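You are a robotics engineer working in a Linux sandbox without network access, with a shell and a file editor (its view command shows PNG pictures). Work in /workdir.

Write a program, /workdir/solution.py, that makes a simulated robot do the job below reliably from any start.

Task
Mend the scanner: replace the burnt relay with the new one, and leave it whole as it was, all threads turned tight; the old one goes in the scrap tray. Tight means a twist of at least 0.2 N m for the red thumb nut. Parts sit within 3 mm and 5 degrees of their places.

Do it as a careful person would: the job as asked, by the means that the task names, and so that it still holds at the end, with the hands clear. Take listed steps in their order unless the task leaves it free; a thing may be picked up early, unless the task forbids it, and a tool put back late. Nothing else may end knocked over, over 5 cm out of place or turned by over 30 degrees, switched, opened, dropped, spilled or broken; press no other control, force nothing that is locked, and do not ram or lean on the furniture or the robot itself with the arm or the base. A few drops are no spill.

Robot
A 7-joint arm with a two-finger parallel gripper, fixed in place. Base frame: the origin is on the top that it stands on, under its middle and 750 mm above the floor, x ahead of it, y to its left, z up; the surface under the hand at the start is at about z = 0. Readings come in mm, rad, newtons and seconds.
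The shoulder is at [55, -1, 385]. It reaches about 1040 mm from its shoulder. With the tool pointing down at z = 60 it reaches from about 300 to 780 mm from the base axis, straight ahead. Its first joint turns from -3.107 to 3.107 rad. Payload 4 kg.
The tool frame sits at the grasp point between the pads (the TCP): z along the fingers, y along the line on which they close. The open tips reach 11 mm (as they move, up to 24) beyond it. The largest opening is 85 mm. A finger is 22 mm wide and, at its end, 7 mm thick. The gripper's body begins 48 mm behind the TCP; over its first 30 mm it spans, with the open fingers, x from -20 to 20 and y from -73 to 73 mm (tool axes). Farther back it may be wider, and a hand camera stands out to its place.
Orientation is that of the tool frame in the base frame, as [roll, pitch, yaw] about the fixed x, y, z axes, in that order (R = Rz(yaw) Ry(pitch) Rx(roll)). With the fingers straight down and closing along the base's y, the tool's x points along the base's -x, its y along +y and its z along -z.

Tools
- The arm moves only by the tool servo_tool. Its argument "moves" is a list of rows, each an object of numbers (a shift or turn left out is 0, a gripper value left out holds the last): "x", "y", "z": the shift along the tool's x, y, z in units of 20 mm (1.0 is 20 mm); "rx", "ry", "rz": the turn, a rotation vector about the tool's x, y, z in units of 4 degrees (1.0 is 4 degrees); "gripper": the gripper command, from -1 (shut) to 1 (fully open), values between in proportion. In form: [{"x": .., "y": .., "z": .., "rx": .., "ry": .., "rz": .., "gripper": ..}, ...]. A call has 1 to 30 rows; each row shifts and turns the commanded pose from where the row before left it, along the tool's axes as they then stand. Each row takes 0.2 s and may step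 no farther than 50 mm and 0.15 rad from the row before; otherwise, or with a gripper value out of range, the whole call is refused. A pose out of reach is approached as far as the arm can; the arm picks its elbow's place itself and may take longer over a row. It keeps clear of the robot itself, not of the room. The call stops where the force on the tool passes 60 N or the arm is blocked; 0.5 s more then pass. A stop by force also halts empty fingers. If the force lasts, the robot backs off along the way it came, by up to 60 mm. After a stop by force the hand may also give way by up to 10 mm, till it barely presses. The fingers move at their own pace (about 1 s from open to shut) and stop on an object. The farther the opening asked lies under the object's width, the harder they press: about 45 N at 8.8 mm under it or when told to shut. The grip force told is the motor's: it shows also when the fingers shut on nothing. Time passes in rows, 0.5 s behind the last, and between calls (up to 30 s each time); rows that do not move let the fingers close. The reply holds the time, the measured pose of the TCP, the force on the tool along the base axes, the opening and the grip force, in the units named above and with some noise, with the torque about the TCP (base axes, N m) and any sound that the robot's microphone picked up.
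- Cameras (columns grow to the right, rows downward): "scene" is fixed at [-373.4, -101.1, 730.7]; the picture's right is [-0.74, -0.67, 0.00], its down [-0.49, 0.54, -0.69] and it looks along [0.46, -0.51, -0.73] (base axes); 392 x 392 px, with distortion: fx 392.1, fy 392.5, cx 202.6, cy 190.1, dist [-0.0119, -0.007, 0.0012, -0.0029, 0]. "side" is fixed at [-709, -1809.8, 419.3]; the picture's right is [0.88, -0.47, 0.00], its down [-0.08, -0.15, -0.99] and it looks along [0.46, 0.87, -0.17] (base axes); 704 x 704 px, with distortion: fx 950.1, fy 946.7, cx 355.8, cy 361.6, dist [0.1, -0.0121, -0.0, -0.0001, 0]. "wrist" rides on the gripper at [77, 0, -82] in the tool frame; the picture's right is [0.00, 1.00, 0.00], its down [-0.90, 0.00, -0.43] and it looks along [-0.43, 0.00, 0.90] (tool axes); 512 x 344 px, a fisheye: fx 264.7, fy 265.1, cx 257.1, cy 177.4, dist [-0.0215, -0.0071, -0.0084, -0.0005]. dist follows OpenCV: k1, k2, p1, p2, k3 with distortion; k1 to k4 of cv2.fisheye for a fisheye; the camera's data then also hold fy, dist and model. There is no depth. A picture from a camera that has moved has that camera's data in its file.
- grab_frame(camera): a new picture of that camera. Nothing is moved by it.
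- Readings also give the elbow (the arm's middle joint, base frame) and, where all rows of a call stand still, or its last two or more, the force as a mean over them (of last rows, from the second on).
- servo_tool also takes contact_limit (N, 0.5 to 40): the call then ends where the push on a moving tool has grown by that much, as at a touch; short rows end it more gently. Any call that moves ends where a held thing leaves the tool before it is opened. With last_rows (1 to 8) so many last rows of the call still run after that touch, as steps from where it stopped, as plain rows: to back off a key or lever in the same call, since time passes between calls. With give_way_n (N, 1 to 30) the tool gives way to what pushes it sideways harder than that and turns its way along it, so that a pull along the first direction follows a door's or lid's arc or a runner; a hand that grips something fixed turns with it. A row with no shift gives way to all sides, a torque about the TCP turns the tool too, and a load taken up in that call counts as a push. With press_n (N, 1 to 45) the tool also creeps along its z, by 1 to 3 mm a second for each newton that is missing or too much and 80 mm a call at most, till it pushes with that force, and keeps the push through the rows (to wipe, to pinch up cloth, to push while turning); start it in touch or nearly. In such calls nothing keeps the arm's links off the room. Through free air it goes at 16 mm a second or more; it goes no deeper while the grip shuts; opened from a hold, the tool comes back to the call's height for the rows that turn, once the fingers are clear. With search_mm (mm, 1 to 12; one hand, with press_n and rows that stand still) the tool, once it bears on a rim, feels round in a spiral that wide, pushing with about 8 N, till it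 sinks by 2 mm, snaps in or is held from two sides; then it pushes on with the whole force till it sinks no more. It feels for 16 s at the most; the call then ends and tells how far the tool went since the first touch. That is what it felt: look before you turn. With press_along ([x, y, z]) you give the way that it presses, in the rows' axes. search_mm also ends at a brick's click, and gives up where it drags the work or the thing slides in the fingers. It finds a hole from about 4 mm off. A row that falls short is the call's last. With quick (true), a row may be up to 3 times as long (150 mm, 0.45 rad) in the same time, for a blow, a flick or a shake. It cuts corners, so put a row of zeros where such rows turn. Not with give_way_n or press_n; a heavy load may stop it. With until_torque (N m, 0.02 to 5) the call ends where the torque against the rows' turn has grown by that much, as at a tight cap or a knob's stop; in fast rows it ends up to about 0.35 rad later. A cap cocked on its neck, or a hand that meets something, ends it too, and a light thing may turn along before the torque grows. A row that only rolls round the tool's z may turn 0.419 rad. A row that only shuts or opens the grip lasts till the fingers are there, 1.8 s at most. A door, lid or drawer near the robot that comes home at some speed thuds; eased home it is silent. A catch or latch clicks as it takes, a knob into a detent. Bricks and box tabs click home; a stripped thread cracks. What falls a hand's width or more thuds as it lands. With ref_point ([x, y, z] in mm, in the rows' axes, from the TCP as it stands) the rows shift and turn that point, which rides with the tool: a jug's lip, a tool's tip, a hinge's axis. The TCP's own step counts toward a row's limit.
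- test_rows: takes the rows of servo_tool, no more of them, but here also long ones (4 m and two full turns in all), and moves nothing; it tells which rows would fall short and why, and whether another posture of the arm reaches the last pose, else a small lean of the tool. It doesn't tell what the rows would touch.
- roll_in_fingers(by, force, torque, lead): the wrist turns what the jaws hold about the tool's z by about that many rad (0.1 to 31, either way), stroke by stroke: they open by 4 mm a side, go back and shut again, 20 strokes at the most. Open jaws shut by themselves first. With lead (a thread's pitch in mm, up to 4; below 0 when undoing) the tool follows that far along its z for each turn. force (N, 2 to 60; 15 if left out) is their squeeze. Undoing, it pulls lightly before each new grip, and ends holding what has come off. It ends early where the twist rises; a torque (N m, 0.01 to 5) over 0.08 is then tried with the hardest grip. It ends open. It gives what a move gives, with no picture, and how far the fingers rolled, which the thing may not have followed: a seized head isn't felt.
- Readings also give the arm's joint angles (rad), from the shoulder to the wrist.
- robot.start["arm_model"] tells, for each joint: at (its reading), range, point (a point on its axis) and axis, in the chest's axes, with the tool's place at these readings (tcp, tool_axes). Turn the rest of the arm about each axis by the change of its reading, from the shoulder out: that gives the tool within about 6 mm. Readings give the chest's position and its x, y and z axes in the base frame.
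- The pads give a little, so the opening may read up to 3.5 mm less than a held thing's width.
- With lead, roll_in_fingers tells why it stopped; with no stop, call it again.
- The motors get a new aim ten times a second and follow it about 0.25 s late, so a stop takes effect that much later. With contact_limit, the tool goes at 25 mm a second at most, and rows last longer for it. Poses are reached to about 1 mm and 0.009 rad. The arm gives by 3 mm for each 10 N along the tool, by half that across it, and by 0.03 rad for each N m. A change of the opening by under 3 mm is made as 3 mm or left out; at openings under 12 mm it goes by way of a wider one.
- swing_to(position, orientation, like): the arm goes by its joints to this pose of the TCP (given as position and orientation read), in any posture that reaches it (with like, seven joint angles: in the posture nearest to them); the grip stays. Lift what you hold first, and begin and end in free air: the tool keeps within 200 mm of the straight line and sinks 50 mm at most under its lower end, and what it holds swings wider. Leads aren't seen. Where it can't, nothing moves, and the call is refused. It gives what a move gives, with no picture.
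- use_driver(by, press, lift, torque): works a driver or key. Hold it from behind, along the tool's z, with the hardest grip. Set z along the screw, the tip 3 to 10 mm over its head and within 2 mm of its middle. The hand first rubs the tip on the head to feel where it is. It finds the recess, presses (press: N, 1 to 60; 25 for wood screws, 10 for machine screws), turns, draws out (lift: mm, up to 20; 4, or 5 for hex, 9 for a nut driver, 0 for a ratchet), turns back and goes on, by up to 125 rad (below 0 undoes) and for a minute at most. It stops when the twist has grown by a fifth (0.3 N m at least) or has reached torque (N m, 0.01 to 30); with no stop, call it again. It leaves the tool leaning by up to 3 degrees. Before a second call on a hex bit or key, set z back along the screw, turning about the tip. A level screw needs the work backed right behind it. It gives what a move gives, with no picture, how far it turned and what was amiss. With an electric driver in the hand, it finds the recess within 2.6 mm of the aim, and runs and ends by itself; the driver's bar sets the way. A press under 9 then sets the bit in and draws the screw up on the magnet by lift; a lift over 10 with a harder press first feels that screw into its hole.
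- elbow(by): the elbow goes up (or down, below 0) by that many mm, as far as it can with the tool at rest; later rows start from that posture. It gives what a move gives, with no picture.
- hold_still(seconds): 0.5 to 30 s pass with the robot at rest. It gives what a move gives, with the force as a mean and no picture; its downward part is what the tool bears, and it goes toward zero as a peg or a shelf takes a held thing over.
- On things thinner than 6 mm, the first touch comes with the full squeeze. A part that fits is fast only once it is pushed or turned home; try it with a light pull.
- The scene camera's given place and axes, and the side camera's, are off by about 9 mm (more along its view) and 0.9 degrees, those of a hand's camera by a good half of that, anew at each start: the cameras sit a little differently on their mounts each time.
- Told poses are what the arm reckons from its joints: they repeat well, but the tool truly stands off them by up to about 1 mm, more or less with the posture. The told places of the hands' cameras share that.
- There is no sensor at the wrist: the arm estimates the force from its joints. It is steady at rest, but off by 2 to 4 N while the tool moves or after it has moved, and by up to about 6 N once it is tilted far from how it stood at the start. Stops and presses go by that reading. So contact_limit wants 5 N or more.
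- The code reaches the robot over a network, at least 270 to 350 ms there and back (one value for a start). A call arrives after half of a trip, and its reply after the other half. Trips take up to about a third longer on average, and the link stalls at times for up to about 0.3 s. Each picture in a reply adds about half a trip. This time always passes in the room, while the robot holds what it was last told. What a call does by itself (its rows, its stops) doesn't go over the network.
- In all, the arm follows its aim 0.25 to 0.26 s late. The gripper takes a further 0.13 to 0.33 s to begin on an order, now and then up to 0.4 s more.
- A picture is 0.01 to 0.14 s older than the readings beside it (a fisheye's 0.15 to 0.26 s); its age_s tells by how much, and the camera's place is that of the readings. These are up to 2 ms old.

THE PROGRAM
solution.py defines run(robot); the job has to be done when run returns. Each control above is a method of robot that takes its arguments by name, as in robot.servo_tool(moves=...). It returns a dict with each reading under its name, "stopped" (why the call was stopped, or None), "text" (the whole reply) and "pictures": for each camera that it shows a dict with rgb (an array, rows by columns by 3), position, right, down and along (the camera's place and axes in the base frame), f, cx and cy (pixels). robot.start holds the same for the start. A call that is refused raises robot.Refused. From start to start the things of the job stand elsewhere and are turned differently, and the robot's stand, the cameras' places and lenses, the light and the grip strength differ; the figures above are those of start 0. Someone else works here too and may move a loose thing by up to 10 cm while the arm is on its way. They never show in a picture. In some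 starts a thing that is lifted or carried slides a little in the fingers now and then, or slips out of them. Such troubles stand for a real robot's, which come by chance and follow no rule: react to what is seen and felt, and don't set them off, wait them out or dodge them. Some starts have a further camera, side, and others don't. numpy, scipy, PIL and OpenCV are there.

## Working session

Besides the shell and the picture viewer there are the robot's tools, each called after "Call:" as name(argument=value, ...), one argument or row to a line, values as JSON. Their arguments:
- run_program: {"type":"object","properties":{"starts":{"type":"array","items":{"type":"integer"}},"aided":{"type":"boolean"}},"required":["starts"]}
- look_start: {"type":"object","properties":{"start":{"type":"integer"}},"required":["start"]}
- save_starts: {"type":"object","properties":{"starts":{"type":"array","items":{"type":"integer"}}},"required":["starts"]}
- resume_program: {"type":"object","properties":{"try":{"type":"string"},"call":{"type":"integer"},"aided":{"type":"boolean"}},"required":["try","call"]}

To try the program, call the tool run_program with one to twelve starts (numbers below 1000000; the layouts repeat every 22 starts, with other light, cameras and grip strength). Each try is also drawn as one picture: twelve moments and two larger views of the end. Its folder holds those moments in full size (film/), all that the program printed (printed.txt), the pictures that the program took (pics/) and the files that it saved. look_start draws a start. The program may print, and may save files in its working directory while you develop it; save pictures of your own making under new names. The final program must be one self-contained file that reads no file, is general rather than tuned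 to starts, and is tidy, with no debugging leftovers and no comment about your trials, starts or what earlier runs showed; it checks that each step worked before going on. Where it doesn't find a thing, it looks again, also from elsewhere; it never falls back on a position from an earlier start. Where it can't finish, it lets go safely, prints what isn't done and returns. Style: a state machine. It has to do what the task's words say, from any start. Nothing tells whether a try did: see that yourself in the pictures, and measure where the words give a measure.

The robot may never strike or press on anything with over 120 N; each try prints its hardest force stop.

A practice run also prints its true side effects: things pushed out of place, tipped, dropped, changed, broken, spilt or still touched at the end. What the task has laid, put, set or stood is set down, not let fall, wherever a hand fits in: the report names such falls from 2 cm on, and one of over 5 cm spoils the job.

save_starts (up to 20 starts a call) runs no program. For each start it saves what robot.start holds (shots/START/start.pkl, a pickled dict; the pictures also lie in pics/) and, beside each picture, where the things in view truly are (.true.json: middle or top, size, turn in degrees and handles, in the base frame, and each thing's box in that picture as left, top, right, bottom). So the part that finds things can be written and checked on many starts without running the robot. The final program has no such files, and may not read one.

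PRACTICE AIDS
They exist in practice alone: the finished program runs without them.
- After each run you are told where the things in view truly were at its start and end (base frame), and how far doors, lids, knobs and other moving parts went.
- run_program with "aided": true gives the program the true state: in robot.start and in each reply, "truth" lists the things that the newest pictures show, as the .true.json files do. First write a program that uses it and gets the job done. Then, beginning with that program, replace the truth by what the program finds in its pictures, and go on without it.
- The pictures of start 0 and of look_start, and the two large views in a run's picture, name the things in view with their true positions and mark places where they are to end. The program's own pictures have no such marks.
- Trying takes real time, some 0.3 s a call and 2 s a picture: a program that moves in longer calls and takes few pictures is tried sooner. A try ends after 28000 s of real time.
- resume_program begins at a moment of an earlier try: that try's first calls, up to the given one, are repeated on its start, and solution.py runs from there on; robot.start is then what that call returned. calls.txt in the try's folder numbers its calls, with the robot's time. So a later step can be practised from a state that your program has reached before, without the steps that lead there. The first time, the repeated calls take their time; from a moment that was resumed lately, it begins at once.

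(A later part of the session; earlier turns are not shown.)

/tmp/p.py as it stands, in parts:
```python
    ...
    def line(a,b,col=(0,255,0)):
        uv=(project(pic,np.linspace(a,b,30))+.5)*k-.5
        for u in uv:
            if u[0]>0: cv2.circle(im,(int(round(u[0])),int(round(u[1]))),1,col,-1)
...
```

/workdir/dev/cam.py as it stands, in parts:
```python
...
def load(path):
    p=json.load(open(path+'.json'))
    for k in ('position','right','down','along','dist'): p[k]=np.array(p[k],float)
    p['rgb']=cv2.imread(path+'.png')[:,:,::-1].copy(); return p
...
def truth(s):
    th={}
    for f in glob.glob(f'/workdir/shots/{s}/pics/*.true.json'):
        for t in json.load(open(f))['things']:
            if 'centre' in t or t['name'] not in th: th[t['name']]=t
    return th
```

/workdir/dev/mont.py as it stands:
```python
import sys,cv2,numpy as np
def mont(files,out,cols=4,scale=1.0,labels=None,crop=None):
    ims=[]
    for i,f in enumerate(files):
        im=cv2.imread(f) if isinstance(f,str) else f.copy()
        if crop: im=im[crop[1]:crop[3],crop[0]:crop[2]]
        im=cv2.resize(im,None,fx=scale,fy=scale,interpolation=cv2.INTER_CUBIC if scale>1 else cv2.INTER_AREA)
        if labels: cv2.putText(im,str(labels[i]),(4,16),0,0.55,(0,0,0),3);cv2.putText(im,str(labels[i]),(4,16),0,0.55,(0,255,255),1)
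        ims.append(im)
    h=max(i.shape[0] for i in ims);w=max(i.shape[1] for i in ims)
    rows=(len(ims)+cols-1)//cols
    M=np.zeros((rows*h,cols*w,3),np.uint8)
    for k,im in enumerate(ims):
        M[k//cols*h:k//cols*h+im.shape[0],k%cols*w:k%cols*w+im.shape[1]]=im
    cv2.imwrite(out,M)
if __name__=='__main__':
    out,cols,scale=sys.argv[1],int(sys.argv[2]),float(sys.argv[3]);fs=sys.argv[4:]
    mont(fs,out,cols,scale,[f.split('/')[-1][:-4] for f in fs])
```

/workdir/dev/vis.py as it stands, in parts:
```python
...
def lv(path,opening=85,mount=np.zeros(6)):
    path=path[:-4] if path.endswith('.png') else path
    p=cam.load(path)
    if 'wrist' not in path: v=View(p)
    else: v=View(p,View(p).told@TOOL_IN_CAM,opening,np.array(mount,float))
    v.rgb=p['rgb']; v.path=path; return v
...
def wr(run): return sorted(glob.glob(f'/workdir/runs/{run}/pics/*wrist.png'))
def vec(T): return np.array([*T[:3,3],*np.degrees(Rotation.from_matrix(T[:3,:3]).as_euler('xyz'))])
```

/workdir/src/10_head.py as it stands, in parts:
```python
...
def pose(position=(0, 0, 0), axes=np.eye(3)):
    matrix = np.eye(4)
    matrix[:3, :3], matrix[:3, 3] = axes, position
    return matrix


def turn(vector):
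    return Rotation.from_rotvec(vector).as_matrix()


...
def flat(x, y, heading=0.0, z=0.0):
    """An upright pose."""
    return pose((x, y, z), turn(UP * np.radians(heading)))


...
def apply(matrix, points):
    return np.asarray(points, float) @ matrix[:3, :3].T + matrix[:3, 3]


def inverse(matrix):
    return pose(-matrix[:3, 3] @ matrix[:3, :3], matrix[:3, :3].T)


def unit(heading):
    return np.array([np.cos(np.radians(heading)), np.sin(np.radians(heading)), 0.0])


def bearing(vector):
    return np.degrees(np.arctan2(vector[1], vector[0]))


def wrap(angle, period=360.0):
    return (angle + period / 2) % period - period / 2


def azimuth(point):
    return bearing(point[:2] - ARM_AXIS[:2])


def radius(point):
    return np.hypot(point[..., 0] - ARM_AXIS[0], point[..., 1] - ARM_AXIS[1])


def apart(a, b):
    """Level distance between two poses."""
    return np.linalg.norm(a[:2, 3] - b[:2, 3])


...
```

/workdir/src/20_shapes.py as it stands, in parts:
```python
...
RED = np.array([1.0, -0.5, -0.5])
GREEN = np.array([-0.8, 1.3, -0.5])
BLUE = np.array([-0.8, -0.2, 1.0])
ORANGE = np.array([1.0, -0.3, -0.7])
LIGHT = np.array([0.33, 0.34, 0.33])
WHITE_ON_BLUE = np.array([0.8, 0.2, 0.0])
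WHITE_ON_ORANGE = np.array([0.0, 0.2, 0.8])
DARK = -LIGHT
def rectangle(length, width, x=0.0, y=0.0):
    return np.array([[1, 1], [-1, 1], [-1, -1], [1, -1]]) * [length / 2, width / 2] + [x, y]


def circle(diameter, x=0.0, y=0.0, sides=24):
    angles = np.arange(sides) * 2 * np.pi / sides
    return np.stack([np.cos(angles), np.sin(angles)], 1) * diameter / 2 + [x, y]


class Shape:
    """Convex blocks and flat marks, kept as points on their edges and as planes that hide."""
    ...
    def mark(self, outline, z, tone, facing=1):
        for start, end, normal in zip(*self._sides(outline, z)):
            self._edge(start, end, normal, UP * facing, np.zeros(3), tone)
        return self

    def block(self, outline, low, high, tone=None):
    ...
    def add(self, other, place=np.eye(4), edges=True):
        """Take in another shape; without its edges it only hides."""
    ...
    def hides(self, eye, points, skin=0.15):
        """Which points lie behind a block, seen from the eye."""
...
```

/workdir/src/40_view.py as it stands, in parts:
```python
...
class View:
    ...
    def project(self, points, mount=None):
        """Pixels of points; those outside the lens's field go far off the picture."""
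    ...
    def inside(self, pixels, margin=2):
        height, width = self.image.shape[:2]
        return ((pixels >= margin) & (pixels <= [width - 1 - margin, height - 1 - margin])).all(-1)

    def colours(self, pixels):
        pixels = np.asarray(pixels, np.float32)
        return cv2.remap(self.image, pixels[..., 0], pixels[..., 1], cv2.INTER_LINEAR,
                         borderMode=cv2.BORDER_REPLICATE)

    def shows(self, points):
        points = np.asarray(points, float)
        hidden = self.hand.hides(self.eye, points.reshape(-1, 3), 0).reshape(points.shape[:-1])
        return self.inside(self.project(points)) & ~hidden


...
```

```bash
cd /workdir; sed -i 's/^WHITE_ON_BLUE = /CREAM = np.array([1.0, 0.3, -1.0])\nWHITE_ON_BLUE = /' src/20_shapes.py
cat > src/30_models.py <<'E'
# ---------------------------------------------------------------- the things

POSTS = (-88.0, 88.0)
POST_TOP = 107.0
SOCKETS = (-54.0, -18.0, 18.0, 54.0)
SOCKET_FLOOR, SOCKET_RIM = 23.5, 31.0
NUT_SEAT = 95.0
RELAY_MIDDLE = np.array([0.0, 0.0, 19.0])


def chassis_shape():
    shape = Shape().block(rectangle(236, 126), 0, 14.4).block(rectangle(220, 110), 14.4, 22.6)
    shape.mark(rectangle(220, 110), 22.6, GREEN)
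    for x in POSTS:
        shape.block(circle(13, x, sides=6), 22.6, 55).block(circle(6, x, sides=6), 55, POST_TOP)
    for x in SOCKETS:
        shape.block(rectangle(17, 27, x), 22.6, SOCKET_RIM - 0.5)
    return shape


def relay_shape(tone, label=None):
    shape = Shape(2.3).block(rectangle(15.8, 27.7), 7.2, 31, tone).block(rectangle(10, 20), 0, 7, DARK)
    return shape if label is None else shape.mark(rectangle(9.5, 16.4), 31.1, label)


def bar_shape():
    shape = Shape().block(rectangle(200, 22), 0, 10, ORANGE)
    for x in POSTS:
        shape.block(circle(15.3, x, sides=16), 10, 16.4, WHITE_ON_ORANGE)
    return shape


def driver_shape():
    shape = Shape().block(rectangle(200, 54), 0, 1.7, GREEN).block(rectangle(40, 21.6), 1.7, 17, -GREEN)
    for x in POSTS:
        shape.block(circle(15.2, x, sides=16), 1.7, 20.3, LIGHT)
    for x in (-60, -38, 38, 60):
        shape.block(rectangle(7.5, 19.8, x), 1.7, 5.4, -GREEN)
    return shape


def shield_shape():
    shape = Shape().block(rectangle(200, 56), 0, 4).mark(rectangle(200, 56), 4, LIGHT)
    for x in (-66, -58, -50, -42, 42, 50, 58, 66):
        shape.mark(rectangle(2.8, 35.7, x), 4.6, DARK)
    return shape.block(rectangle(49, 11.5), 4, 19.5, DARK)


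def leaflet_shape():
    """The sloping card; the origin is the middle of its foot and it rises toward +y."""
    card = Shape(30).block(rectangle(420, 306, 0, 153), -6, 0).mark(rectangle(420, 306, 0, 153), 0, CREAM)
    shape = Shape().add(card, pose((0, 0, 5.6), turn([np.radians(60), 0, 0])))
    for back, height in ((45, 60), (90, 140), (135, 220)):
        shape.block(rectangle(420, 200 - back, 0, 100 + back / 2), 0, height)
    return shape


CHASSIS, BAR, DRIVER, SHIELD, LEAFLET = chassis_shape(), bar_shape(), driver_shape(), shield_shape(), leaflet_shape()
GOOD_RELAY, BURNT_RELAY = relay_shape(BLUE, WHITE_ON_BLUE), relay_shape(DARK)
NUT = Shape().block(circle(12, sides=8), 0, 5.7).block(circle(25.6), 5.7, 16.6, RED)
NUT.mark(circle(6.5, sides=10), 16.6, -RED)
TRAY = Shape().block(rectangle(110, 100), 0, 10).block(rectangle(110, 100), 10, 29.8, RED)
HOLDER = Shape().block(rectangle(60, 60), 0, 6.5, DARK).block(rectangle(20, 30), 6.5, 15.7)
HOLDER.mark(rectangle(11, 21), 15.7, DARK)
STAND = Shape().block(rectangle(230, 357, 15, 43.5), 0, 104).block(circle(64, -50, 168, 8), 0, 1200)
STAND.block(circle(120, 60, 0, 8), 0, 450)


def resting(shape, about_x, about_y, middle):
    """A shape's pose on the bench after a turn, with its middle over the origin."""
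    axes = turn(np.radians([about_x, about_y, 0]))
    shift = -axes @ middle
    return pose((*shift[:2], -(shape.corners @ axes[2]).min()), axes)


UPRIGHT = [np.eye(4)]
RELAY_RESTS = [resting(GOOD_RELAY, *angles, RELAY_MIDDLE) for angles in ((0, 0), (0, 90), (90, 0), (180, 0))]


E
cat > src/50_find.py <<'E'
# ---------------------------------------------------------------- finding things

def bench_grid(centre, count, cell):
    """Points on the bench, count cells to each side of a centre; the first index runs along x."""
    steps = np.arange(-count, count + 1) * cell
    return np.stack(np.broadcast_arrays(steps[:, None] + centre[0], steps[None] + centre[1], 0.0), -1)


def border_maps(view, grid, tone, directions):
    """For each direction, how clearly the tone drops that way at each point of a level grid."""
    pixels = view.project(grid)
    level = cv2.GaussianBlur(view.colours(pixels) @ tone.astype(np.float32), (0, 0), 0.8)
    slope_x, slope_y = np.gradient(level)
    size = np.hypot(slope_x, slope_y) + 1e-6
    weight = np.minimum(size / 6, 1) * cv2.erode(view.inside(pixels).astype(np.uint8), np.ones((5, 5)))
    return [(weight * np.maximum(-(slope_x * x + slope_y * y) / size, 0) ** 4).astype(np.float32)
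            for x, y, _ in map(unit, np.arange(directions) * 360 / directions)]


def guesses(view, shape, rest, centre, span, count, directions=24):
    """The likeliest poses of a resting shape within a span of a centre, by a vote of its edges."""
    rows = Shape().add(shape, rest).edges
    rows = rows[np.abs(rows[:, 1, 2]) < 0.9]
    rows = rows[np.linspace(0, len(rows) - 1, min(len(rows), 90)).astype(int)]
    size = np.linalg.norm(rows[:, 0, :2], axis=1).max()
    cell = max(min(size / 12, 4.0), span / 130, 1.0)
    inner, border = int(span / cell), int(size / cell) + 1
    grid, width = bench_grid(centre, inner + border, cell), 2 * inner + 1
    keys = [(round(row[0, 2] / cell), *row[5]) for row in rows]
    maps = {key: border_maps(view, grid + UP * key[0] * cell, np.array(key[1:]), directions) for key in set(keys)}
    outward = np.degrees(np.arctan2(rows[:, 2, 1], rows[:, 2, 0]))
    best, best_heading = np.zeros((width, width), np.float32), np.zeros((width, width))
    for heading in np.arange(0, 360, np.degrees(2 * cell / size)):
        cells = np.round(apply(flat(0, 0, heading), rows[:, 0])[:, :2] / cell).astype(int) + border
        ways = np.round((outward + heading) * directions / 360).astype(int) % directions
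        score = sum(maps[key][way][i:i + width, j:j + width] for key, way, (i, j) in zip(keys, ways, cells))
        best_heading[score > best] = heading
        best = np.maximum(best, score)
    peaks = np.argwhere((best == cv2.dilate(best, np.ones((9, 9)))) & (best > 0.1 * len(rows)))
    peaks = peaks[np.argsort(-best[tuple(peaks.T)])[:count]]
    return [(flat(*grid[i + border, j + border, :2], best_heading[i, j]) @ rest, best[i, j] / len(rows))
            for i, j in peaks]
E
cat > /tmp/f1.py <<'E'
exec(open('/workdir/dev/vis.py').read())
import time
def closed():
    s=Shape().add(CHASSIS).add(SHIELD,flat(0,0,0,91)).add(DRIVER,flat(0,0,0,71),False)
    for x in POSTS: s.add(NUT,flat(x,0,0,95))
    return s
C=closed()
for s in range(40):
    t=cam.truth(s).get('relay scanner'); v=lv(f'shots/{s}/pics/000_scene'); t0=time.time()
    g=guesses(v,C,np.eye(4),ARM_AXIS,600,3)
    o=[]
    for P,sc in g:
        Q,q=fit([v],C,P,[20,20,0,0,0,5],reaches=(4,3,2))
        o.append((round(float(sc),2),round(float(q),2),int(np.linalg.norm(Q[:2,3]-t['centre'][:2]))))
    print(s,o,round(time.time()-t0,1))
E
python /tmp/f1.py
```

```text
0 [(0.52, 0.9, 5), (0.27, 0.27, 66), (0.25, 0.14, 164)] 0.9
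1 [(0.47, 0.8, 19), (0.27, 0.19, 67), (0.26, 0.2, 35)] 0.8
2 [(0.5, 0.79, 22), (0.28, 0.3, 59), (0.27, 0.26, 89)] 0.8
3 [(0.46, 0.75, 24), (0.26, 0.26, 69), (0.25, 0.2, 203)] 0.8
4 [(0.52, 0.72, 17), (0.27, 0.21, 93), (0.26, 0.14, 359)] 0.8
5 [(0.5, 0.77, 16), (0.28, 0.25, 95), (0.28, 0.3, 55)] 0.8
6 [(0.46, 0.75, 13), (0.28, 0.18, 84), (0.28, 0.16, 95)] 0.8
7 [(0.52, 0.84, 7), (0.28, 0.19, 68), (0.27, 0.24, 90)] 0.8
8 [(0.55, 0.71, 10), (0.29, 0.29, 57), (0.27, 0.22, 28)] 0.8
9 [(0.5, 0.81, 9), (0.29, 0.24, 55), (0.29, 0.25, 91)] 0.8
10 [(0.45, 0.6, 12), (0.26, 0.19, 81), (0.25, 0.16, 418)] 0.8
11 [(0.57, 0.76, 31), (0.32, 0.31, 103), (0.3, 0.32, 69)] 0.8
12 [(0.49, 0.66, 8), (0.26, 0.14, 96), (0.25, 0.16, 306)] 0.9
13 [(0.53, 0.94, 11), (0.29, 0.14, 54), (0.29, 0.22, 78)] 0.9
14 [(0.36, 0.51, 41), (0.29, 0.24, 103), (0.26, 0.27, 45)] 0.9
15 [(0.5, 0.63, 20), (0.27, 0.23, 90), (0.26, 0.2, 97)] 0.9
16 [(0.47, 0.74, 8), (0.27, 0.29, 73), (0.26, 0.18, 68)] 0.9
17 [(0.51, 0.92, 1), (0.3, 0.16, 45), (0.27, 0.19, 65)] 0.9
18 [(0.54, 0.7, 21), (0.28, 0.29, 88), (0.26, 0.17, 79)] 0.9
19 [(0.52, 0.68, 19), (0.26, 0.33, 49), (0.25, 0.2, 38)] 0.9
20 [(0.51, 0.67, 1), (0.29, 0.22, 62), (0.27, 0.24, 37)] 0.9
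21 [(0.56, 0.88, 15), (0.28, 0.25, 57), (0.28, 0.28, 63)] 0.9
22 [(0.55, 0.8, 7), (0.28, 0.29, 58), (0.23, 0.17, 462)] 0.9
23 [(0.47, 0.7, 11), (0.27, 0.15, 75), (0.26, 0.22, 72)] 0.9
24 [(0.5, 0.74, 12), (0.29, 0.3, 64), (0.27, 0.16, 56)] 0.9
25 [(0.49, 0.8, 3), (0.25, 0.15, 142), (0.25, 0.2, 68)] 0.9
26 [(0.44, 0.7, 14), (0.26, 0.13, 59), (0.25, 0.23, 386)] 0.9
27 [(0.47, 0.56, 14), (0.29, 0.19, 81), (0.28, 0.15, 63)] 0.9
28 [(0.53, 0.79, 11), (0.33, 0.28, 34), (0.3, 0.26, 86)] 0.9
29 [(0.49, 0.89, 17), (0.27, 0.23, 70), (0.27, 0.15, 102)] 0.9
30 [(0.54, 0.8, 3), (0.28, 0.21, 39), (0.28, 0.23, 41)] 0.9
31 [(0.51, 0.86, 8), (0.26, 0.29, 62), (0.25, 0.25, 59)] 0.9
32 [(0.46, 0.49, 24), (0.24, 0.24, 43), (0.24, 0.21, 81)] 0.9
33 [(0.53, 0.52, 27), (0.31, 0.25, 92), (0.26, 0.17, 199)] 0.9
34 [(0.51, 0.57, 14), (0.27, 0.19, 63), (0.26, 0.22, 52)] 0.9
35 [(0.47, 0.77, 13), (0.25, 0.18, 164), (0.24, 0.17, 69)] 0.9
36 [(0.52, 0.76, 19), (0.28, 0.18, 160), (0.27, 0.18, 131)] 0.9
37 [(0.53, 0.8, 24), (0.26, 0.16, 105), (0.26, 0.2, 185)] 0.9
38 [(0.48, 0.57, 9), (0.27, 0.2, 185), (0.26, 0.22, 78)] 0.8
39 [(0.47, 0.85, 9), (0.26, 0.2, 81), (0.25, 0.27, 60)] 0.9
```

```bash
cd /workdir; cat >> src/50_find.py <<'E'


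def locate(views, shape, rests, centre, span, allowed=lambda place: True, tilt=0.0):
    """The resting pose of a shape that the views confirm best, and how well they do."""
    votes = [guess for view in views for rest in rests for guess in guesses(view, shape, rest, centre, span, 12)]
    votes = sorted((guess for guess in votes if allowed(guess[0])), key=lambda guess: -guess[1])
    play = [10, 10, tilt / 2, tilt, tilt, 10]
    fits = [fit(views, shape, place, play) for place, _ in votes[:4 + 2 * len(rests)]]
    return max(fits, key=lambda found: found[1], default=(None, 0.0))
E
cat > /tmp/f2.py <<'E'
exec(open('/workdir/dev/vis.py').read())
import time
CAL=pickle.load(open('dev/cal13.pkl','rb'))
for s,(m,P,seen) in CAL.items():
    V=[lv(f,85,m) for f in wr(f'013_start{s}')][1:3]; c=ARM_AXIS+unit(azimuth(P[:3,3]))*500; o=[]; t0=time.time()
    for name,shape,rests in (('scanner leaflet',LEAFLET,UPRIGHT),('scrap tray',TRAY,UPRIGHT),('relay holder',HOLDER,UPRIGHT),('new relay',GOOD_RELAY,RELAY_RESTS[:2])):
        Q,q=locate(V,shape,rests,c,400)
        t=seen.get(name)
        p=apply(Q,[0,96.3,0] if shape is LEAFLET else [0,0,15.5] if shape is GOOD_RELAY else [0,0,0])
        o.append((name[-5:],round(float(q),2),None if t is None else round(float(np.linalg.norm(p[:2]-t['centre'][:2])),1)))
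    print(s,o,round(time.time()-t0,1))
E
python /tmp/f2.py
```

```text
0 [('aflet', 0.99, 1.0), (' tray', 0.84, 1.1), ('older', 0.98, 0.8), ('relay', 0.95, 0.4)] 6.0
1 [('aflet', 0.99, 0.5), (' tray', 0.85, 0.7), ('older', 0.98, 0.4), ('relay', 0.76, 1.7)] 6.7
3 [('aflet', 0.99, 0.3), (' tray', 0.8, 0.7), ('older', 0.94, 0.9), ('relay', 0.76, 1.1)] 6.4
4 [('aflet', 0.99, 1.5), (' tray', 0.8, 2.2), ('older', 0.96, 1.5), ('relay', 0.77, 1.8)] 5.9
5 [('aflet', 0.99, 1.7), (' tray', 0.73, 0.8), ('older', 0.97, 1.2), ('relay', 0.86, 1.1)] 5.8
6 [('aflet', 0.92, 0.9), (' tray', 0.81, 1.7), ('older', 0.97, 2.4), ('relay', 0.89, 1.9)] 5.9
8 [('aflet', 0.92, 2.0), (' tray', 0.75, 1.5), ('older', 0.98, 1.5), ('relay', 0.92, 1.4)] 5.8
9 [('aflet', 0.98, 0.4), (' tray', 0.86, 0.1), ('older', 0.87, 0.8), ('relay', 0.56, 2.6)] 5.8
11 [('aflet', 0.49, 564.8), (' tray', 0.85, 0.3), ('older', 0.99, 0.7), ('relay', 0.88, 0.4)] 5.7
15 [('aflet', 0.97, 0.7), (' tray', 0.85, 0.5), ('older', 0.97, 0.7), ('relay', 0.96, 1.1)] 5.6
16 [('aflet', 0.99, 0.4), (' tray', 0.88, 0.3), ('older', 0.94, 0.7), ('relay', 0.68, 1.2)] 5.5
21 [('aflet', 0.94, 0.2), (' tray', 0.86, 0.4), ('older', 0.87, 0.2), ('relay', 0.95, 2.4)] 5.7
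```

```bash
cd /workdir; python - <<'E'
exec(open('dev/vis.py').read())
fs=[];lb=[]
for s in (11,1,8,21):
    w=wr(f'013_start{s}'); fs+=w[0:4]; lb+=[f'{s}0',f'{s}A',f'{s}B',f'{s}c']
mont(fs,'/tmp/a.png',cols=4,labels=lb,scale=0.9)
CAL=pickle.load(open('dev/cal13.pkl','rb')); print(CAL[11][2]['scanner leaflet'],vec(CAL[11][1]))
E
```

```text
{'name': 'scanner leaflet', 'centre': [253.0, 415.0, 133.0], 'size': [420.0, 193.0, 265.0], 'yaw': 44.0, 'tilt': 0, 'foot_top_z': [0.0, 265.0]} [488.49 167.06   0.     0.     0.    61.09]
```

View /tmp/a.png

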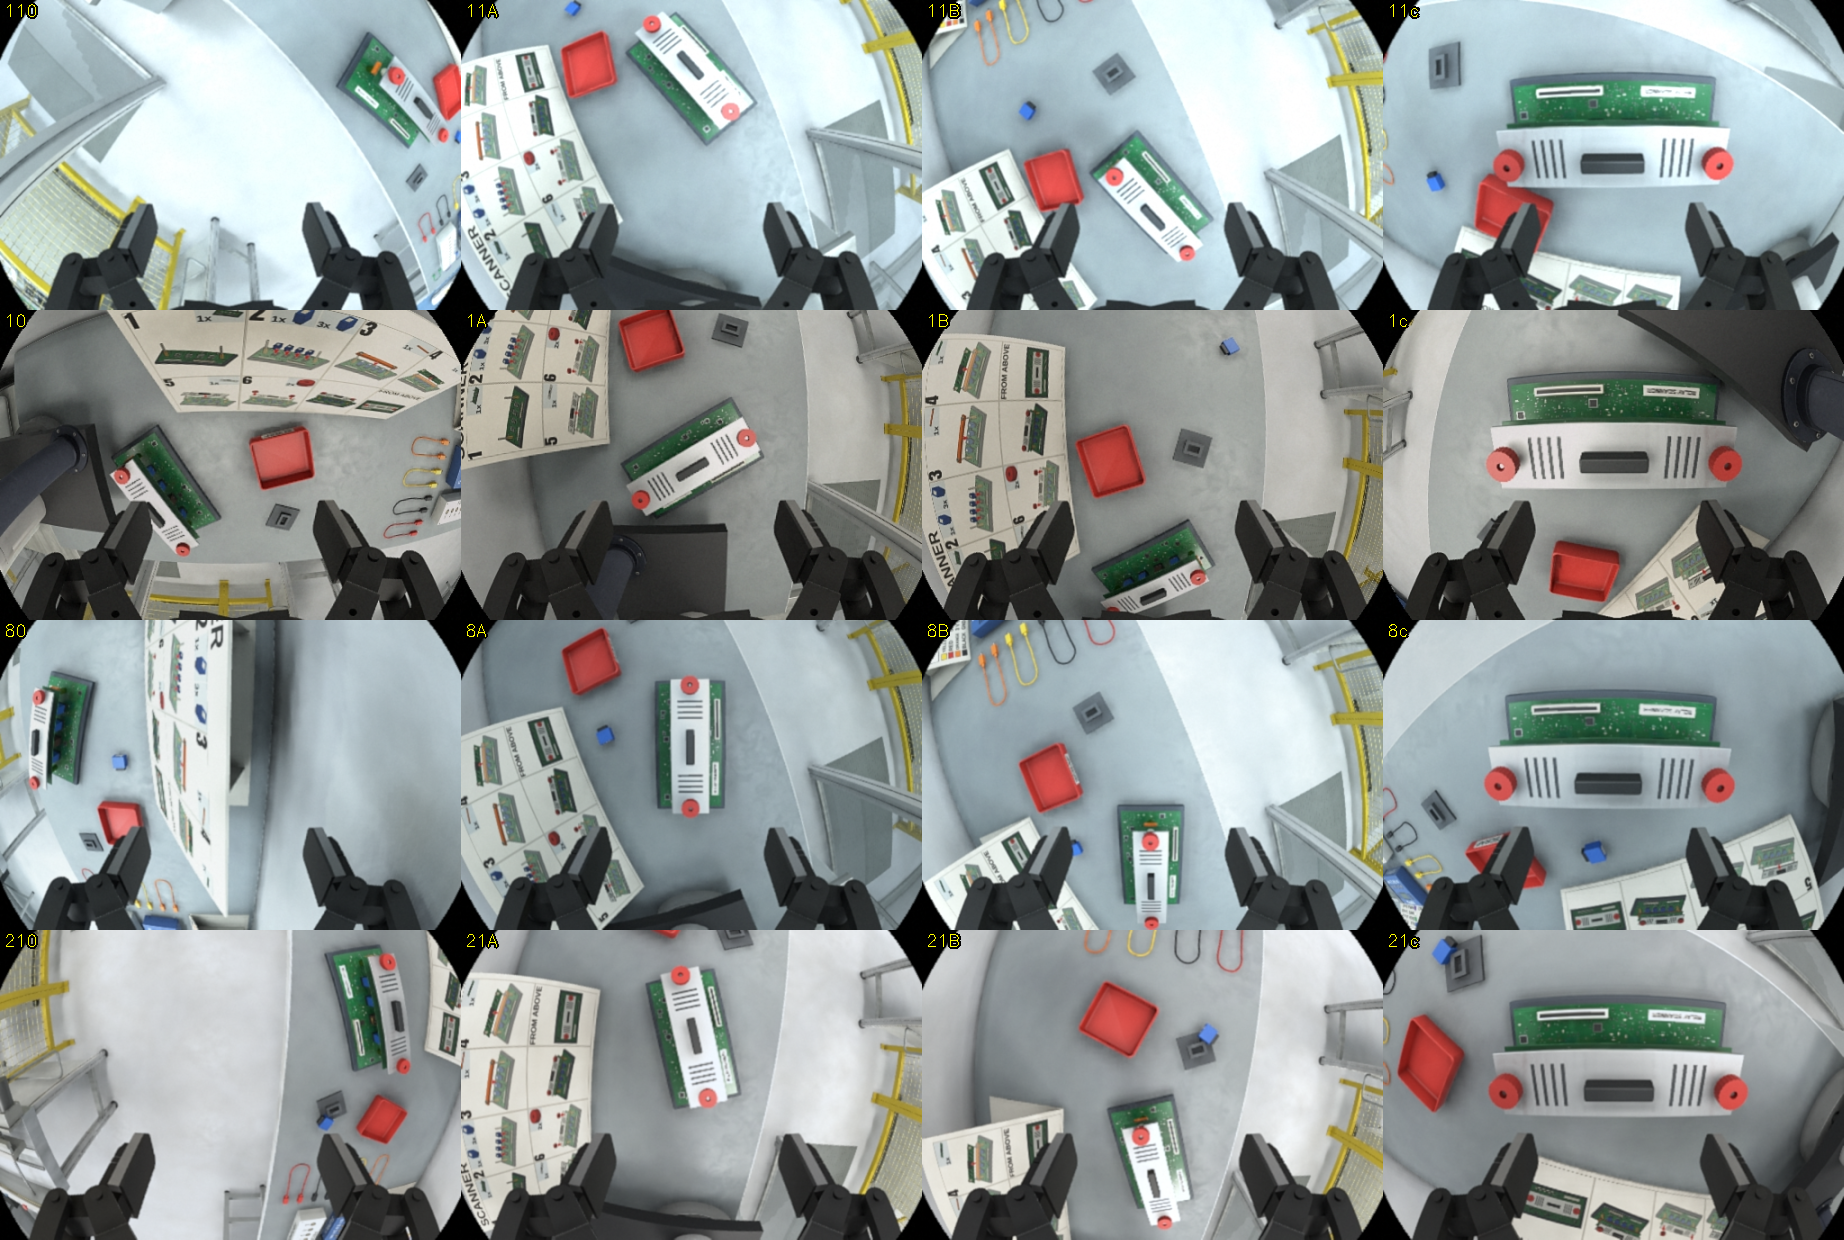

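```bash
cd /workdir; cat > /tmp/f3.py <<'E'
exec(open('/workdir/dev/vis.py').read())
CAL=pickle.load(open('dev/cal13.pkl','rb'))
for tone in ([1,.3,-1],[.9,.4,-.6]):
  CREAM[:]=tone; L=leaflet_shape()
  for s,(m,P,seen) in CAL.items():
    V=[lv(f,85,m) for f in wr(f'013_start{s}')][1:3]; c=P[:3,3]
    t=seen['scanner leaflet']; T=flat(*t['centre'][:2],t['yaw'])@flat(0,-96.3)
    o=[]
    for v in V:
        o.append([(round(float(sc),2),int(apart(G,T)),int(wrap(bearing(G[:,0])-t['yaw']))) for G,sc in guesses(v,L,np.eye(4),c,400,3)])
    print(s,o,round(fit(V,L,T,[10,10,0,0,0,10])[1],2))
E
python /tmp/f3.py
```

```text
0 [[(0.43, 1, 0), (0.34, 317, -79), (0.32, 273, -81)], [(0.33, 3, 0), (0.33, 349, -58), (0.3, 64, -115)]] 0.99
1 [[(0.37, 5, 1), (0.36, 300, -86), (0.35, 325, -86)], [(0.41, 2, 1), (0.32, 395, -57), (0.31, 119, -75)]] 0.99
3 [[(0.43, 4, 0), (0.33, 27, -178), (0.32, 91, -1)], [(0.35, 4, -1), (0.33, 307, 86), (0.33, 288, 86)]] 0.99
4 [[(0.41, 5, 0), (0.31, 64, -170), (0.31, 167, 53)], [(0.35, 1, 0), (0.31, 131, 166), (0.31, 64, 162)]] 0.99
5 [[(0.38, 5, -1), (0.34, 34, -177), (0.33, 34, -179)], [(0.39, 0, -1), (0.34, 36, 164), (0.34, 42, 165)]] 0.99
6 [[(0.4, 3, 0), (0.32, 37, 0), (0.32, 63, 0)], [(0.4, 3, 0), (0.38, 26, 167), (0.37, 220, 88)]] 0.92
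8 [[(0.45, 3, 0), (0.31, 149, 144), (0.3, 315, 72)], [(0.36, 426, -172), (0.32, 421, -172), (0.32, 273, 96)]] 0.92
9 [[(0.38, 2, 0), (0.35, 377, -178), (0.31, 371, -178)], [(0.43, 175, 177), (0.42, 130, 175), (0.4, 298, 88)]] 0.98
11 [[(0.35, 7, 0), (0.34, 49, 110), (0.33, 46, 0)], [(0.43, 386, -179), (0.4, 366, -179), (0.39, 373, -179)]] 0.95
15 [[(0.44, 6, 0), (0.32, 74, 104), (0.31, 79, 97)], [(0.37, 293, -179), (0.37, 523, -91), (0.36, 294, 178)]] 0.97
16 [[(0.46, 4, 1), (0.36, 331, -77), (0.35, 39, -177)], [(0.4, 41, 163), (0.39, 465, -90), (0.37, 2, 0)]] 0.99
21 [[(0.37, 5, -2), (0.35, 215, 157), (0.33, 162, 157)], [(0.33, 237, 109), (0.32, 532, 177), (0.31, 106, -73)]] 0.94
0 [[(0.43, 1, 0), (0.36, 448, -138), (0.35, 34, -178)], [(0.36, 588, 1), (0.34, 347, -60), (0.34, 118, -178)]] 0.99
1 [[(0.37, 300, -86), (0.37, 5, 1), (0.36, 328, -86)], [(0.41, 2, 1), (0.33, 395, -57), (0.32, 451, -81)]] 0.99
3 [[(0.43, 3, -1), (0.37, 257, -173), (0.37, 369, -90)], [(0.35, 4, 0), (0.34, 304, 84), (0.34, 285, 86)]] 0.99
4 [[(0.42, 5, 1), (0.35, 66, -170), (0.34, 196, 0)], [(0.38, 637, 1), (0.36, 740, -2), (0.35, 1, 0)]] 0.99
5 [[(0.39, 489, -86), (0.38, 34, -177), (0.38, 4, 0)], [(0.39, 0, -2), (0.38, 470, -89), (0.35, 44, 167)]] 0.99
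6 [[(0.41, 3, 0), (0.35, 104, 59), (0.35, 215, 52)], [(0.41, 3, -1), (0.38, 35, -179), (0.37, 219, 85)]] 0.93
8 [[(0.45, 3, 0), (0.36, 301, -89), (0.35, 217, 76)], [(0.37, 430, -172), (0.34, 504, -93), (0.33, 276, 96)]] 0.98
9 [[(0.4, 358, -137), (0.38, 3, 0), (0.37, 377, -178)], [(0.44, 180, 175), (0.41, 298, 88), (0.41, 130, 175)]] 0.99
11 [[(0.4, 40, 108), (0.37, 7, 0), (0.35, 49, 0)], [(0.42, 391, -179), (0.41, 377, -179), (0.4, 246, -163)]] 0.96
15 [[(0.46, 6, 0), (0.33, 79, 97), (0.33, 46, 176)], [(0.42, 293, -179), (0.42, 296, 178), (0.41, 290, 178)]] 1.0
16 [[(0.46, 4, 1), (0.4, 39, -177), (0.37, 219, -82)], [(0.42, 41, 163), (0.41, 465, -90), (0.37, 2, 1)]] 0.99
21 [[(0.39, 2, -2), (0.37, 178, 161), (0.36, 338, 177)], [(0.36, 529, 179), (0.34, 237, 109), (0.33, 116, -71)]] 0.98
```

```bash
cd /workdir; python - <<'E'
s=open('src/50_find.py').read()
s=s.replace("""    return [(weight * np.maximum(-(slope_x * x + slope_y * y) / size, 0) ** 4).astype(np.float32)
            for x, y, _ in map(unit, np.arange(directions) * 360 / directions)]""",
"""    return np.array([weight * np.maximum(-(slope_x * x + slope_y * y) / size, 0) ** 4
                     for x, y, _ in map(unit, np.arange(directions) * 360 / directions)], np.float32)""")
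s=s.replace("def guesses(view, shape, rest, centre, span, count, directions=24):","def guesses(views, shape, rest, centre, span, directions=24):")
s=s.replace("""    maps = {key: border_maps(view, grid + UP * key[0] * cell, np.array(key[1:]), directions) for key in set(keys)}
""","""    maps = {key: sum(border_maps(view, grid + UP * key[0] * cell, np.array(key[1:]), directions) for view in views)
            for key in set(keys)}
""")
s=s.replace("[:count]]","[:40]]")
s=s.replace("votes = [guess for view in views for rest in rests for guess in guesses(view, shape, rest, centre, span, 12)]","votes = [guess for rest in rests for guess in guesses(views, shape, rest, centre, span)]")
s=s.replace("votes[:4 + 2 * len(rests)]","votes[:8]")
open('src/50_find.py','w').write(s)
E
cat > /tmp/f3.py <<'E'
exec(open('/workdir/dev/vis.py').read())
CAL=pickle.load(open('dev/cal13.pkl','rb'))
for s,(m,P,seen) in CAL.items():
    V=[lv(f,85,m) for f in wr(f'013_start{s}')][1:3]; c=P[:3,3]
    t=seen['scanner leaflet']; T=flat(*t['centre'][:2],t['yaw'])@flat(0,-96.3)
    print(s,[(round(float(sc),2),int(apart(G,T)),int(wrap(bearing(G[:,0])-t['yaw']))) for G,sc in guesses(V,LEAFLET,np.eye(4),c,400) if apply(inverse(G),c)[1]<-50][:5])
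E
python /tmp/f3.py; python /tmp/f2.py
```

```text
0 [(0.75, 1, 0), (0.48, 95, 0), (0.47, 112, 0), (0.47, 67, 0), (0.45, 366, 179)]
1 [(0.78, 2, 1), (0.46, 119, -75), (0.45, 114, 0), (0.44, 93, 0), (0.43, 65, 0)]
3 [(0.76, 4, -1), (0.49, 387, 179), (0.48, 381, 179), (0.47, 95, -1), (0.47, 381, 179)]
4 [(0.76, 1, 0), (0.47, 378, 179), (0.47, 378, 179), (0.45, 392, 177), (0.45, 112, 0)]
5 [(0.75, 0, 0), (0.53, 117, -5), (0.52, 32, -1), (0.51, 60, -1), (0.5, 381, 178)]
6 [(0.8, 3, 0), (0.49, 384, 178), (0.49, 97, 0), (0.49, 213, -126), (0.47, 378, 178)]
8 [(0.72, 5, 0), (0.48, 395, -179), (0.47, 373, -179), (0.47, 438, -179), (0.44, 422, -179)]
9 [(0.73, 2, 0), (0.51, 60, -51), (0.5, 377, -178), (0.5, 405, -178), (0.49, 462, -178)]
11 [(0.67, 1, 0), (0.6, 369, -179), (0.57, 390, -179), (0.56, 369, -177), (0.56, 379, -179)]
15 [(0.77, 2, -1), (0.56, 293, 178), (0.55, 300, 178), (0.52, 238, -138), (0.51, 293, -179)]
16 [(0.83, 4, 1), (0.49, 388, 179), (0.48, 386, 179), (0.47, 111, -2), (0.46, 184, 0)]
21 [(0.63, 2, -2), (0.48, 379, 177), (0.47, 403, 177), (0.45, 456, 177), (0.45, 513, 177)]
0 [('aflet', 0.99, 1.0), (' tray', 0.84, 1.1), ('older', 0.98, 0.8), ('relay', 0.95, 0.4)] 5.5
1 [('aflet', 0.98, 0.5), (' tray', 0.85, 0.7), ('older', 0.98, 0.4), ('relay', 0.76, 1.7)] 5.2
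3 [('aflet', 0.99, 0.3), (' tray', 0.8, 0.7), ('older', 0.94, 0.9), ('relay', 0.76, 1.1)] 5.6
4 [('aflet', 0.99, 1.5), (' tray', 0.48, 5.0), ('older', 0.96, 1.5), ('relay', 0.77, 1.8)] 5.9
5 [('aflet', 0.99, 1.7), (' tray', 0.73, 0.8), ('older', 0.97, 1.2), ('relay', 0.86, 1.1)] 5.4
6 [('aflet', 0.92, 0.9), (' tray', 0.81, 1.7), ('older', 0.97, 2.4), ('relay', 0.89, 1.9)] 5.8
8 [('aflet', 0.92, 2.1), (' tray', 0.75, 1.5), ('older', 0.98, 1.5), ('relay', 0.92, 1.4)] 5.4
9 [('aflet', 0.98, 0.4), (' tray', 0.86, 0.1), ('older', 0.87, 0.8), ('relay', 0.51, 2.8)] 5.4
11 [('aflet', 0.95, 0.2), (' tray', 0.46, 6.8), ('older', 0.99, 0.7), ('relay', 0.88, 0.4)] 5.3
15 [('aflet', 0.97, 0.7), (' tray', 0.85, 0.5), ('older', 0.97, 0.7), ('relay', 0.96, 1.1)] 5.6
16 [('aflet', 0.99, 0.4), (' tray', 0.46, 7.0), ('older', 0.58, 510.6), ('relay', 0.68, 1.2)] 5.2
21 [('aflet', 0.94, 0.2), (' tray', 0.86, 0.4), ('older', 0.87, 0.2), ('relay', 0.95, 2.4)] 5.6
```

```bash
cd /workdir; python - <<'E'
s=open('src/50_find.py').read()
i=s.index("    play = [10, 10, tilt / 2")
s=s[:i]+'''    if not votes:
        return None, 0.0

    def best_of(places):
        return max((fit(views, shape, place, [10, 10, tilt / 2, tilt, tilt, 10]) for place in places),
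                   key=lambda found: found[1])

    place, _ = best_of(place for place, _ in votes[:8])
    middle = flat(*apply(place, shape.corners.mean(0))[:2])
    return best_of(middle @ flat(0, 0, heading) @ inverse(middle) @ place for heading in (0, 90, 180, 270))


class Bench:
    """A map of the bare top between the leaflet and the front edge."""

    CELL, COUNT = 4.0, 215

    def __init__(self, views, leaflet, things):
        self.grid = bench_grid(ARM_AXIS, self.COUNT, self.CELL)
        self.leaflet = leaflet
        self.edge = self._front_edge(views[:2], things)
        known = Shape()
        for thing in things:
            known.add(thing.shape, thing.place, edges=False)
        points = self.grid[self.holds(self.grid)]
        bare = np.zeros(len(points), bool)
        for view in views:
            spread = cv2.morphologyEx(view.image, cv2.MORPH_GRADIENT, np.ones((3, 3))).max(2)
            even = spread < 6 + 0.07 * view.image.mean(2)
            near = np.linalg.norm(points - view.eye, axis=1) < 2 * view.eye[2]
            open_ = np.flatnonzero(view.shows(points) & near & ~bare)
            open_ = open_[~known.hides(view.eye, points[open_], -4)]
            columns, rows = np.round(view.project(points[open_])).astype(int).T
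            bare[open_] = even[rows, columns]
        self.bare = np.zeros(self.grid.shape[:2], np.uint8)
        self.bare[self.holds(self.grid)] = bare
        self.bare |= self.footprints(things, 24)
        self.bare = cv2.medianBlur(self.bare, 3) & self.holds(self.grid)

    def _front_edge(self, views, things):
        """The first long straight step in brightness in front of the things, as a pose whose +y is the top."""
        nearest = min(apply(inverse(self.leaflet), thing.place[:3, 3])[1] for thing in things if thing.loose)
        across = np.arange(nearest, nearest - 400, -3.0)
        lines = np.stack(np.broadcast_arrays(np.arange(-250.0, 251, 10)[None], across[:, None], 0.0), -1)
        best = (0.0, self.leaflet @ flat(0, nearest - 30))
        for angle in np.arange(-9, 9.1, 0.5):
            frame = self.leaflet @ flat(0, 0, angle)
            steps = np.zeros(lines.shape[:2])
            for view in views:
                inner, outer = (view.project(apply(frame, lines + [0, side, 0])) for side in (4, -4))
                step = np.abs(view.colours(inner) - view.colours(outer)).max(2) * view.inside(outer)
                steps = np.maximum(steps, np.minimum(step / 16, 1))
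            scores = steps.mean(1)
            clear = np.flatnonzero(scores > 0.75)
            if len(clear):
                first = clear[0] + scores[clear[0]:clear[0] + 4].argmax()
                merit = scores[first] - across[first] * -0.002 + 2
                best = max(best, (merit, frame @ flat(0, across[first])), key=lambda line: line[0])
        return best[1]

    def holds(self, points):
        return (apply(inverse(self.leaflet), points)[..., 1] < 0) & (apply(inverse(self.edge), points)[..., 1] > 0)

    def cells(self, points):
        return (points[..., :2] - ARM_AXIS[:2]) / self.CELL + self.COUNT

    def footprints(self, things, margin):
        covered = np.zeros(self.grid.shape[:2], np.uint8)
        for thing in things:
            stamp(covered, self.cells(apply(thing.place, thing.shape.corners)), margin / self.CELL)
        return covered


def stamp(canvas, cells, margin):
    """Fill the hull of some cells, grown by a margin."""
    grown = (cells[:, None] + circle(2 * margin, sides=12)[None]).reshape(-1, 2)
    cv2.fillConvexPoly(canvas, cv2.convexHull(np.round(grown[:, ::-1] * 16).astype(np.int32)), 1, shift=4)


'''
open('src/50_find.py','w').write(s)
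E
cat > /tmp/f4.py <<'E'
exec(open('/workdir/dev/vis.py').read())
import time,types
def closed():
    s=Shape().add(CHASSIS).add(SHIELD,flat(0,0,0,91)).add(DRIVER,flat(0,0,0,71),False)
    for x in POSTS: s.add(NUT,flat(x,0,0,95))
    return s
T=lambda shape,place,loose=True: types.SimpleNamespace(shape=shape,place=place,loose=loose)
CAL=pickle.load(open('dev/cal13.pkl','rb')); ims=[]
for s,(m,P,seen) in CAL.items():
    V=[lv(f,85,m) for f in wr(f'013_start{s}')][1:7]; c=ARM_AXIS+unit(azimuth(P[:3,3]))*500; o=[]
    L,q=locate(V[:2],LEAFLET,UPRIGHT,P[:3,3],400,lambda G:apply(inverse(G),P[:3,3])[1]<-50)
    th=[T(closed(),P),T(STAND,np.eye(4),False),T(LEAFLET,L,False)]
    for name,shape,rests in (('scrap tray',TRAY,UPRIGHT),('relay holder',HOLDER,UPRIGHT),('new relay',GOOD_RELAY,RELAY_RESTS[:2])):
        Q,q=locate(V[:2],shape,rests,c,400,lambda G:-420<apply(inverse(L),G[:3,3])[1]<0 and abs(apply(inverse(P),G[:3,3])[:2]/[118,63]).max()>1)
        t=seen.get(name); th.append(T(shape,Q))
        p=apply(Q,[0,0,15.5] if shape is GOOD_RELAY else [0,0,0])
        o.append((name[-5:],round(float(q),2),None if t is None else round(float(np.linalg.norm(p[:2]-t['centre'][:2])),1)))
    t0=time.time(); B=Bench(V,L,th)
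    print(s,o,vec(inverse(L)@B.edge),round(time.time()-t0,1))
    g=apply(L@flat(100,-150),bench_grid((0,0),240,2.))[:,90:-90].transpose(1,0,2)[::-1]
    im=np.where(V[1].shows(g)[...,None]&(radius(g)[...,None]>450),V[1].colours(V[1].project(g)),V[0].colours(V[0].project(g)))[:,:,::-1]
    ij=np.clip(np.round(B.cells(g)).astype(int),0,430); free=(B.bare&~B.footprints(th,4))[ij[...,0],ij[...,1]]>0
    im[free]=im[free]*.6+np.array([0,110,0]); im[np.abs(radius(g)-700)<1.5]=0; ims.append(im.clip(0,255).astype(np.uint8))
mont(ims,'/tmp/a.png',4,labels=list(CAL))
E
python /tmp/f4.py
```

```text
0 [(' tray', 0.84, 1.1), ('older', 0.98, 0.8), ('relay', 0.95, 0.4)] [   0.   -356.01    0.      0.      0.      0.  ] 0.8
1 [(' tray', 0.85, 0.7), ('older', 0.98, 0.4), ('relay', 0.76, 1.7)] [   0.   -384.13    0.      0.      0.      0.  ] 0.9
3 [(' tray', 0.8, 0.7), ('older', 0.94, 0.9), ('relay', 0.76, 1.1)] [   0.   -382.12    0.      0.      0.      0.  ] 0.9
4 [(' tray', 0.8, 2.2), ('older', 0.96, 1.5), ('relay', 0.77, 1.7)] [ -13.24 -379.01    0.      0.      0.     -2.  ] 0.9
5 [(' tray', 0.73, 0.8), ('older', 0.97, 1.2), ('relay', 0.86, 1.1)] [  -6.6  -378.16    0.      0.      0.     -1.  ] 0.9
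6 [(' tray', 0.8, 1.7), ('older', 0.97, 2.4), ('relay', 0.89, 1.9)] [  -6.62 -379.35    0.      0.      0.     -1.  ] 0.9
8 [(' tray', 0.75, 1.5), ('older', 0.98, 1.5), ('relay', 0.91, 1.3)] [  -0.   -366.95    0.      0.      0.      0.  ] 1.0
9 [(' tray', 0.86, 0.1), ('older', 0.87, 0.8), ('relay', 0.55, 2.6)] [  16.21 -371.31    0.      0.      0.      2.5 ] 1.1
11 [(' tray', 0.85, 0.3), ('older', 0.99, 0.7), ('relay', 0.88, 0.4)] [   6.39 -366.21    0.      0.      0.      1.  ] 1.1
15 [(' tray', 0.85, 0.5), ('older', 0.97, 0.7), ('relay', 0.96, 1.1)] [  -7.6  -290.19    0.      0.      0.     -1.5 ] 0.8
16 [(' tray', 0.88, 0.3), ('older', 0.94, 0.7), ('relay', 0.68, 1.1)] [  29.52 -210.07    0.      0.      0.      8.  ] 0.8
21 [(' tray', 0.86, 0.4), ('older', 0.87, 0.2), ('relay', 0.95, 2.4)] [ -11.81 -338.29    0.      0.      0.     -2.  ] 0.9
```

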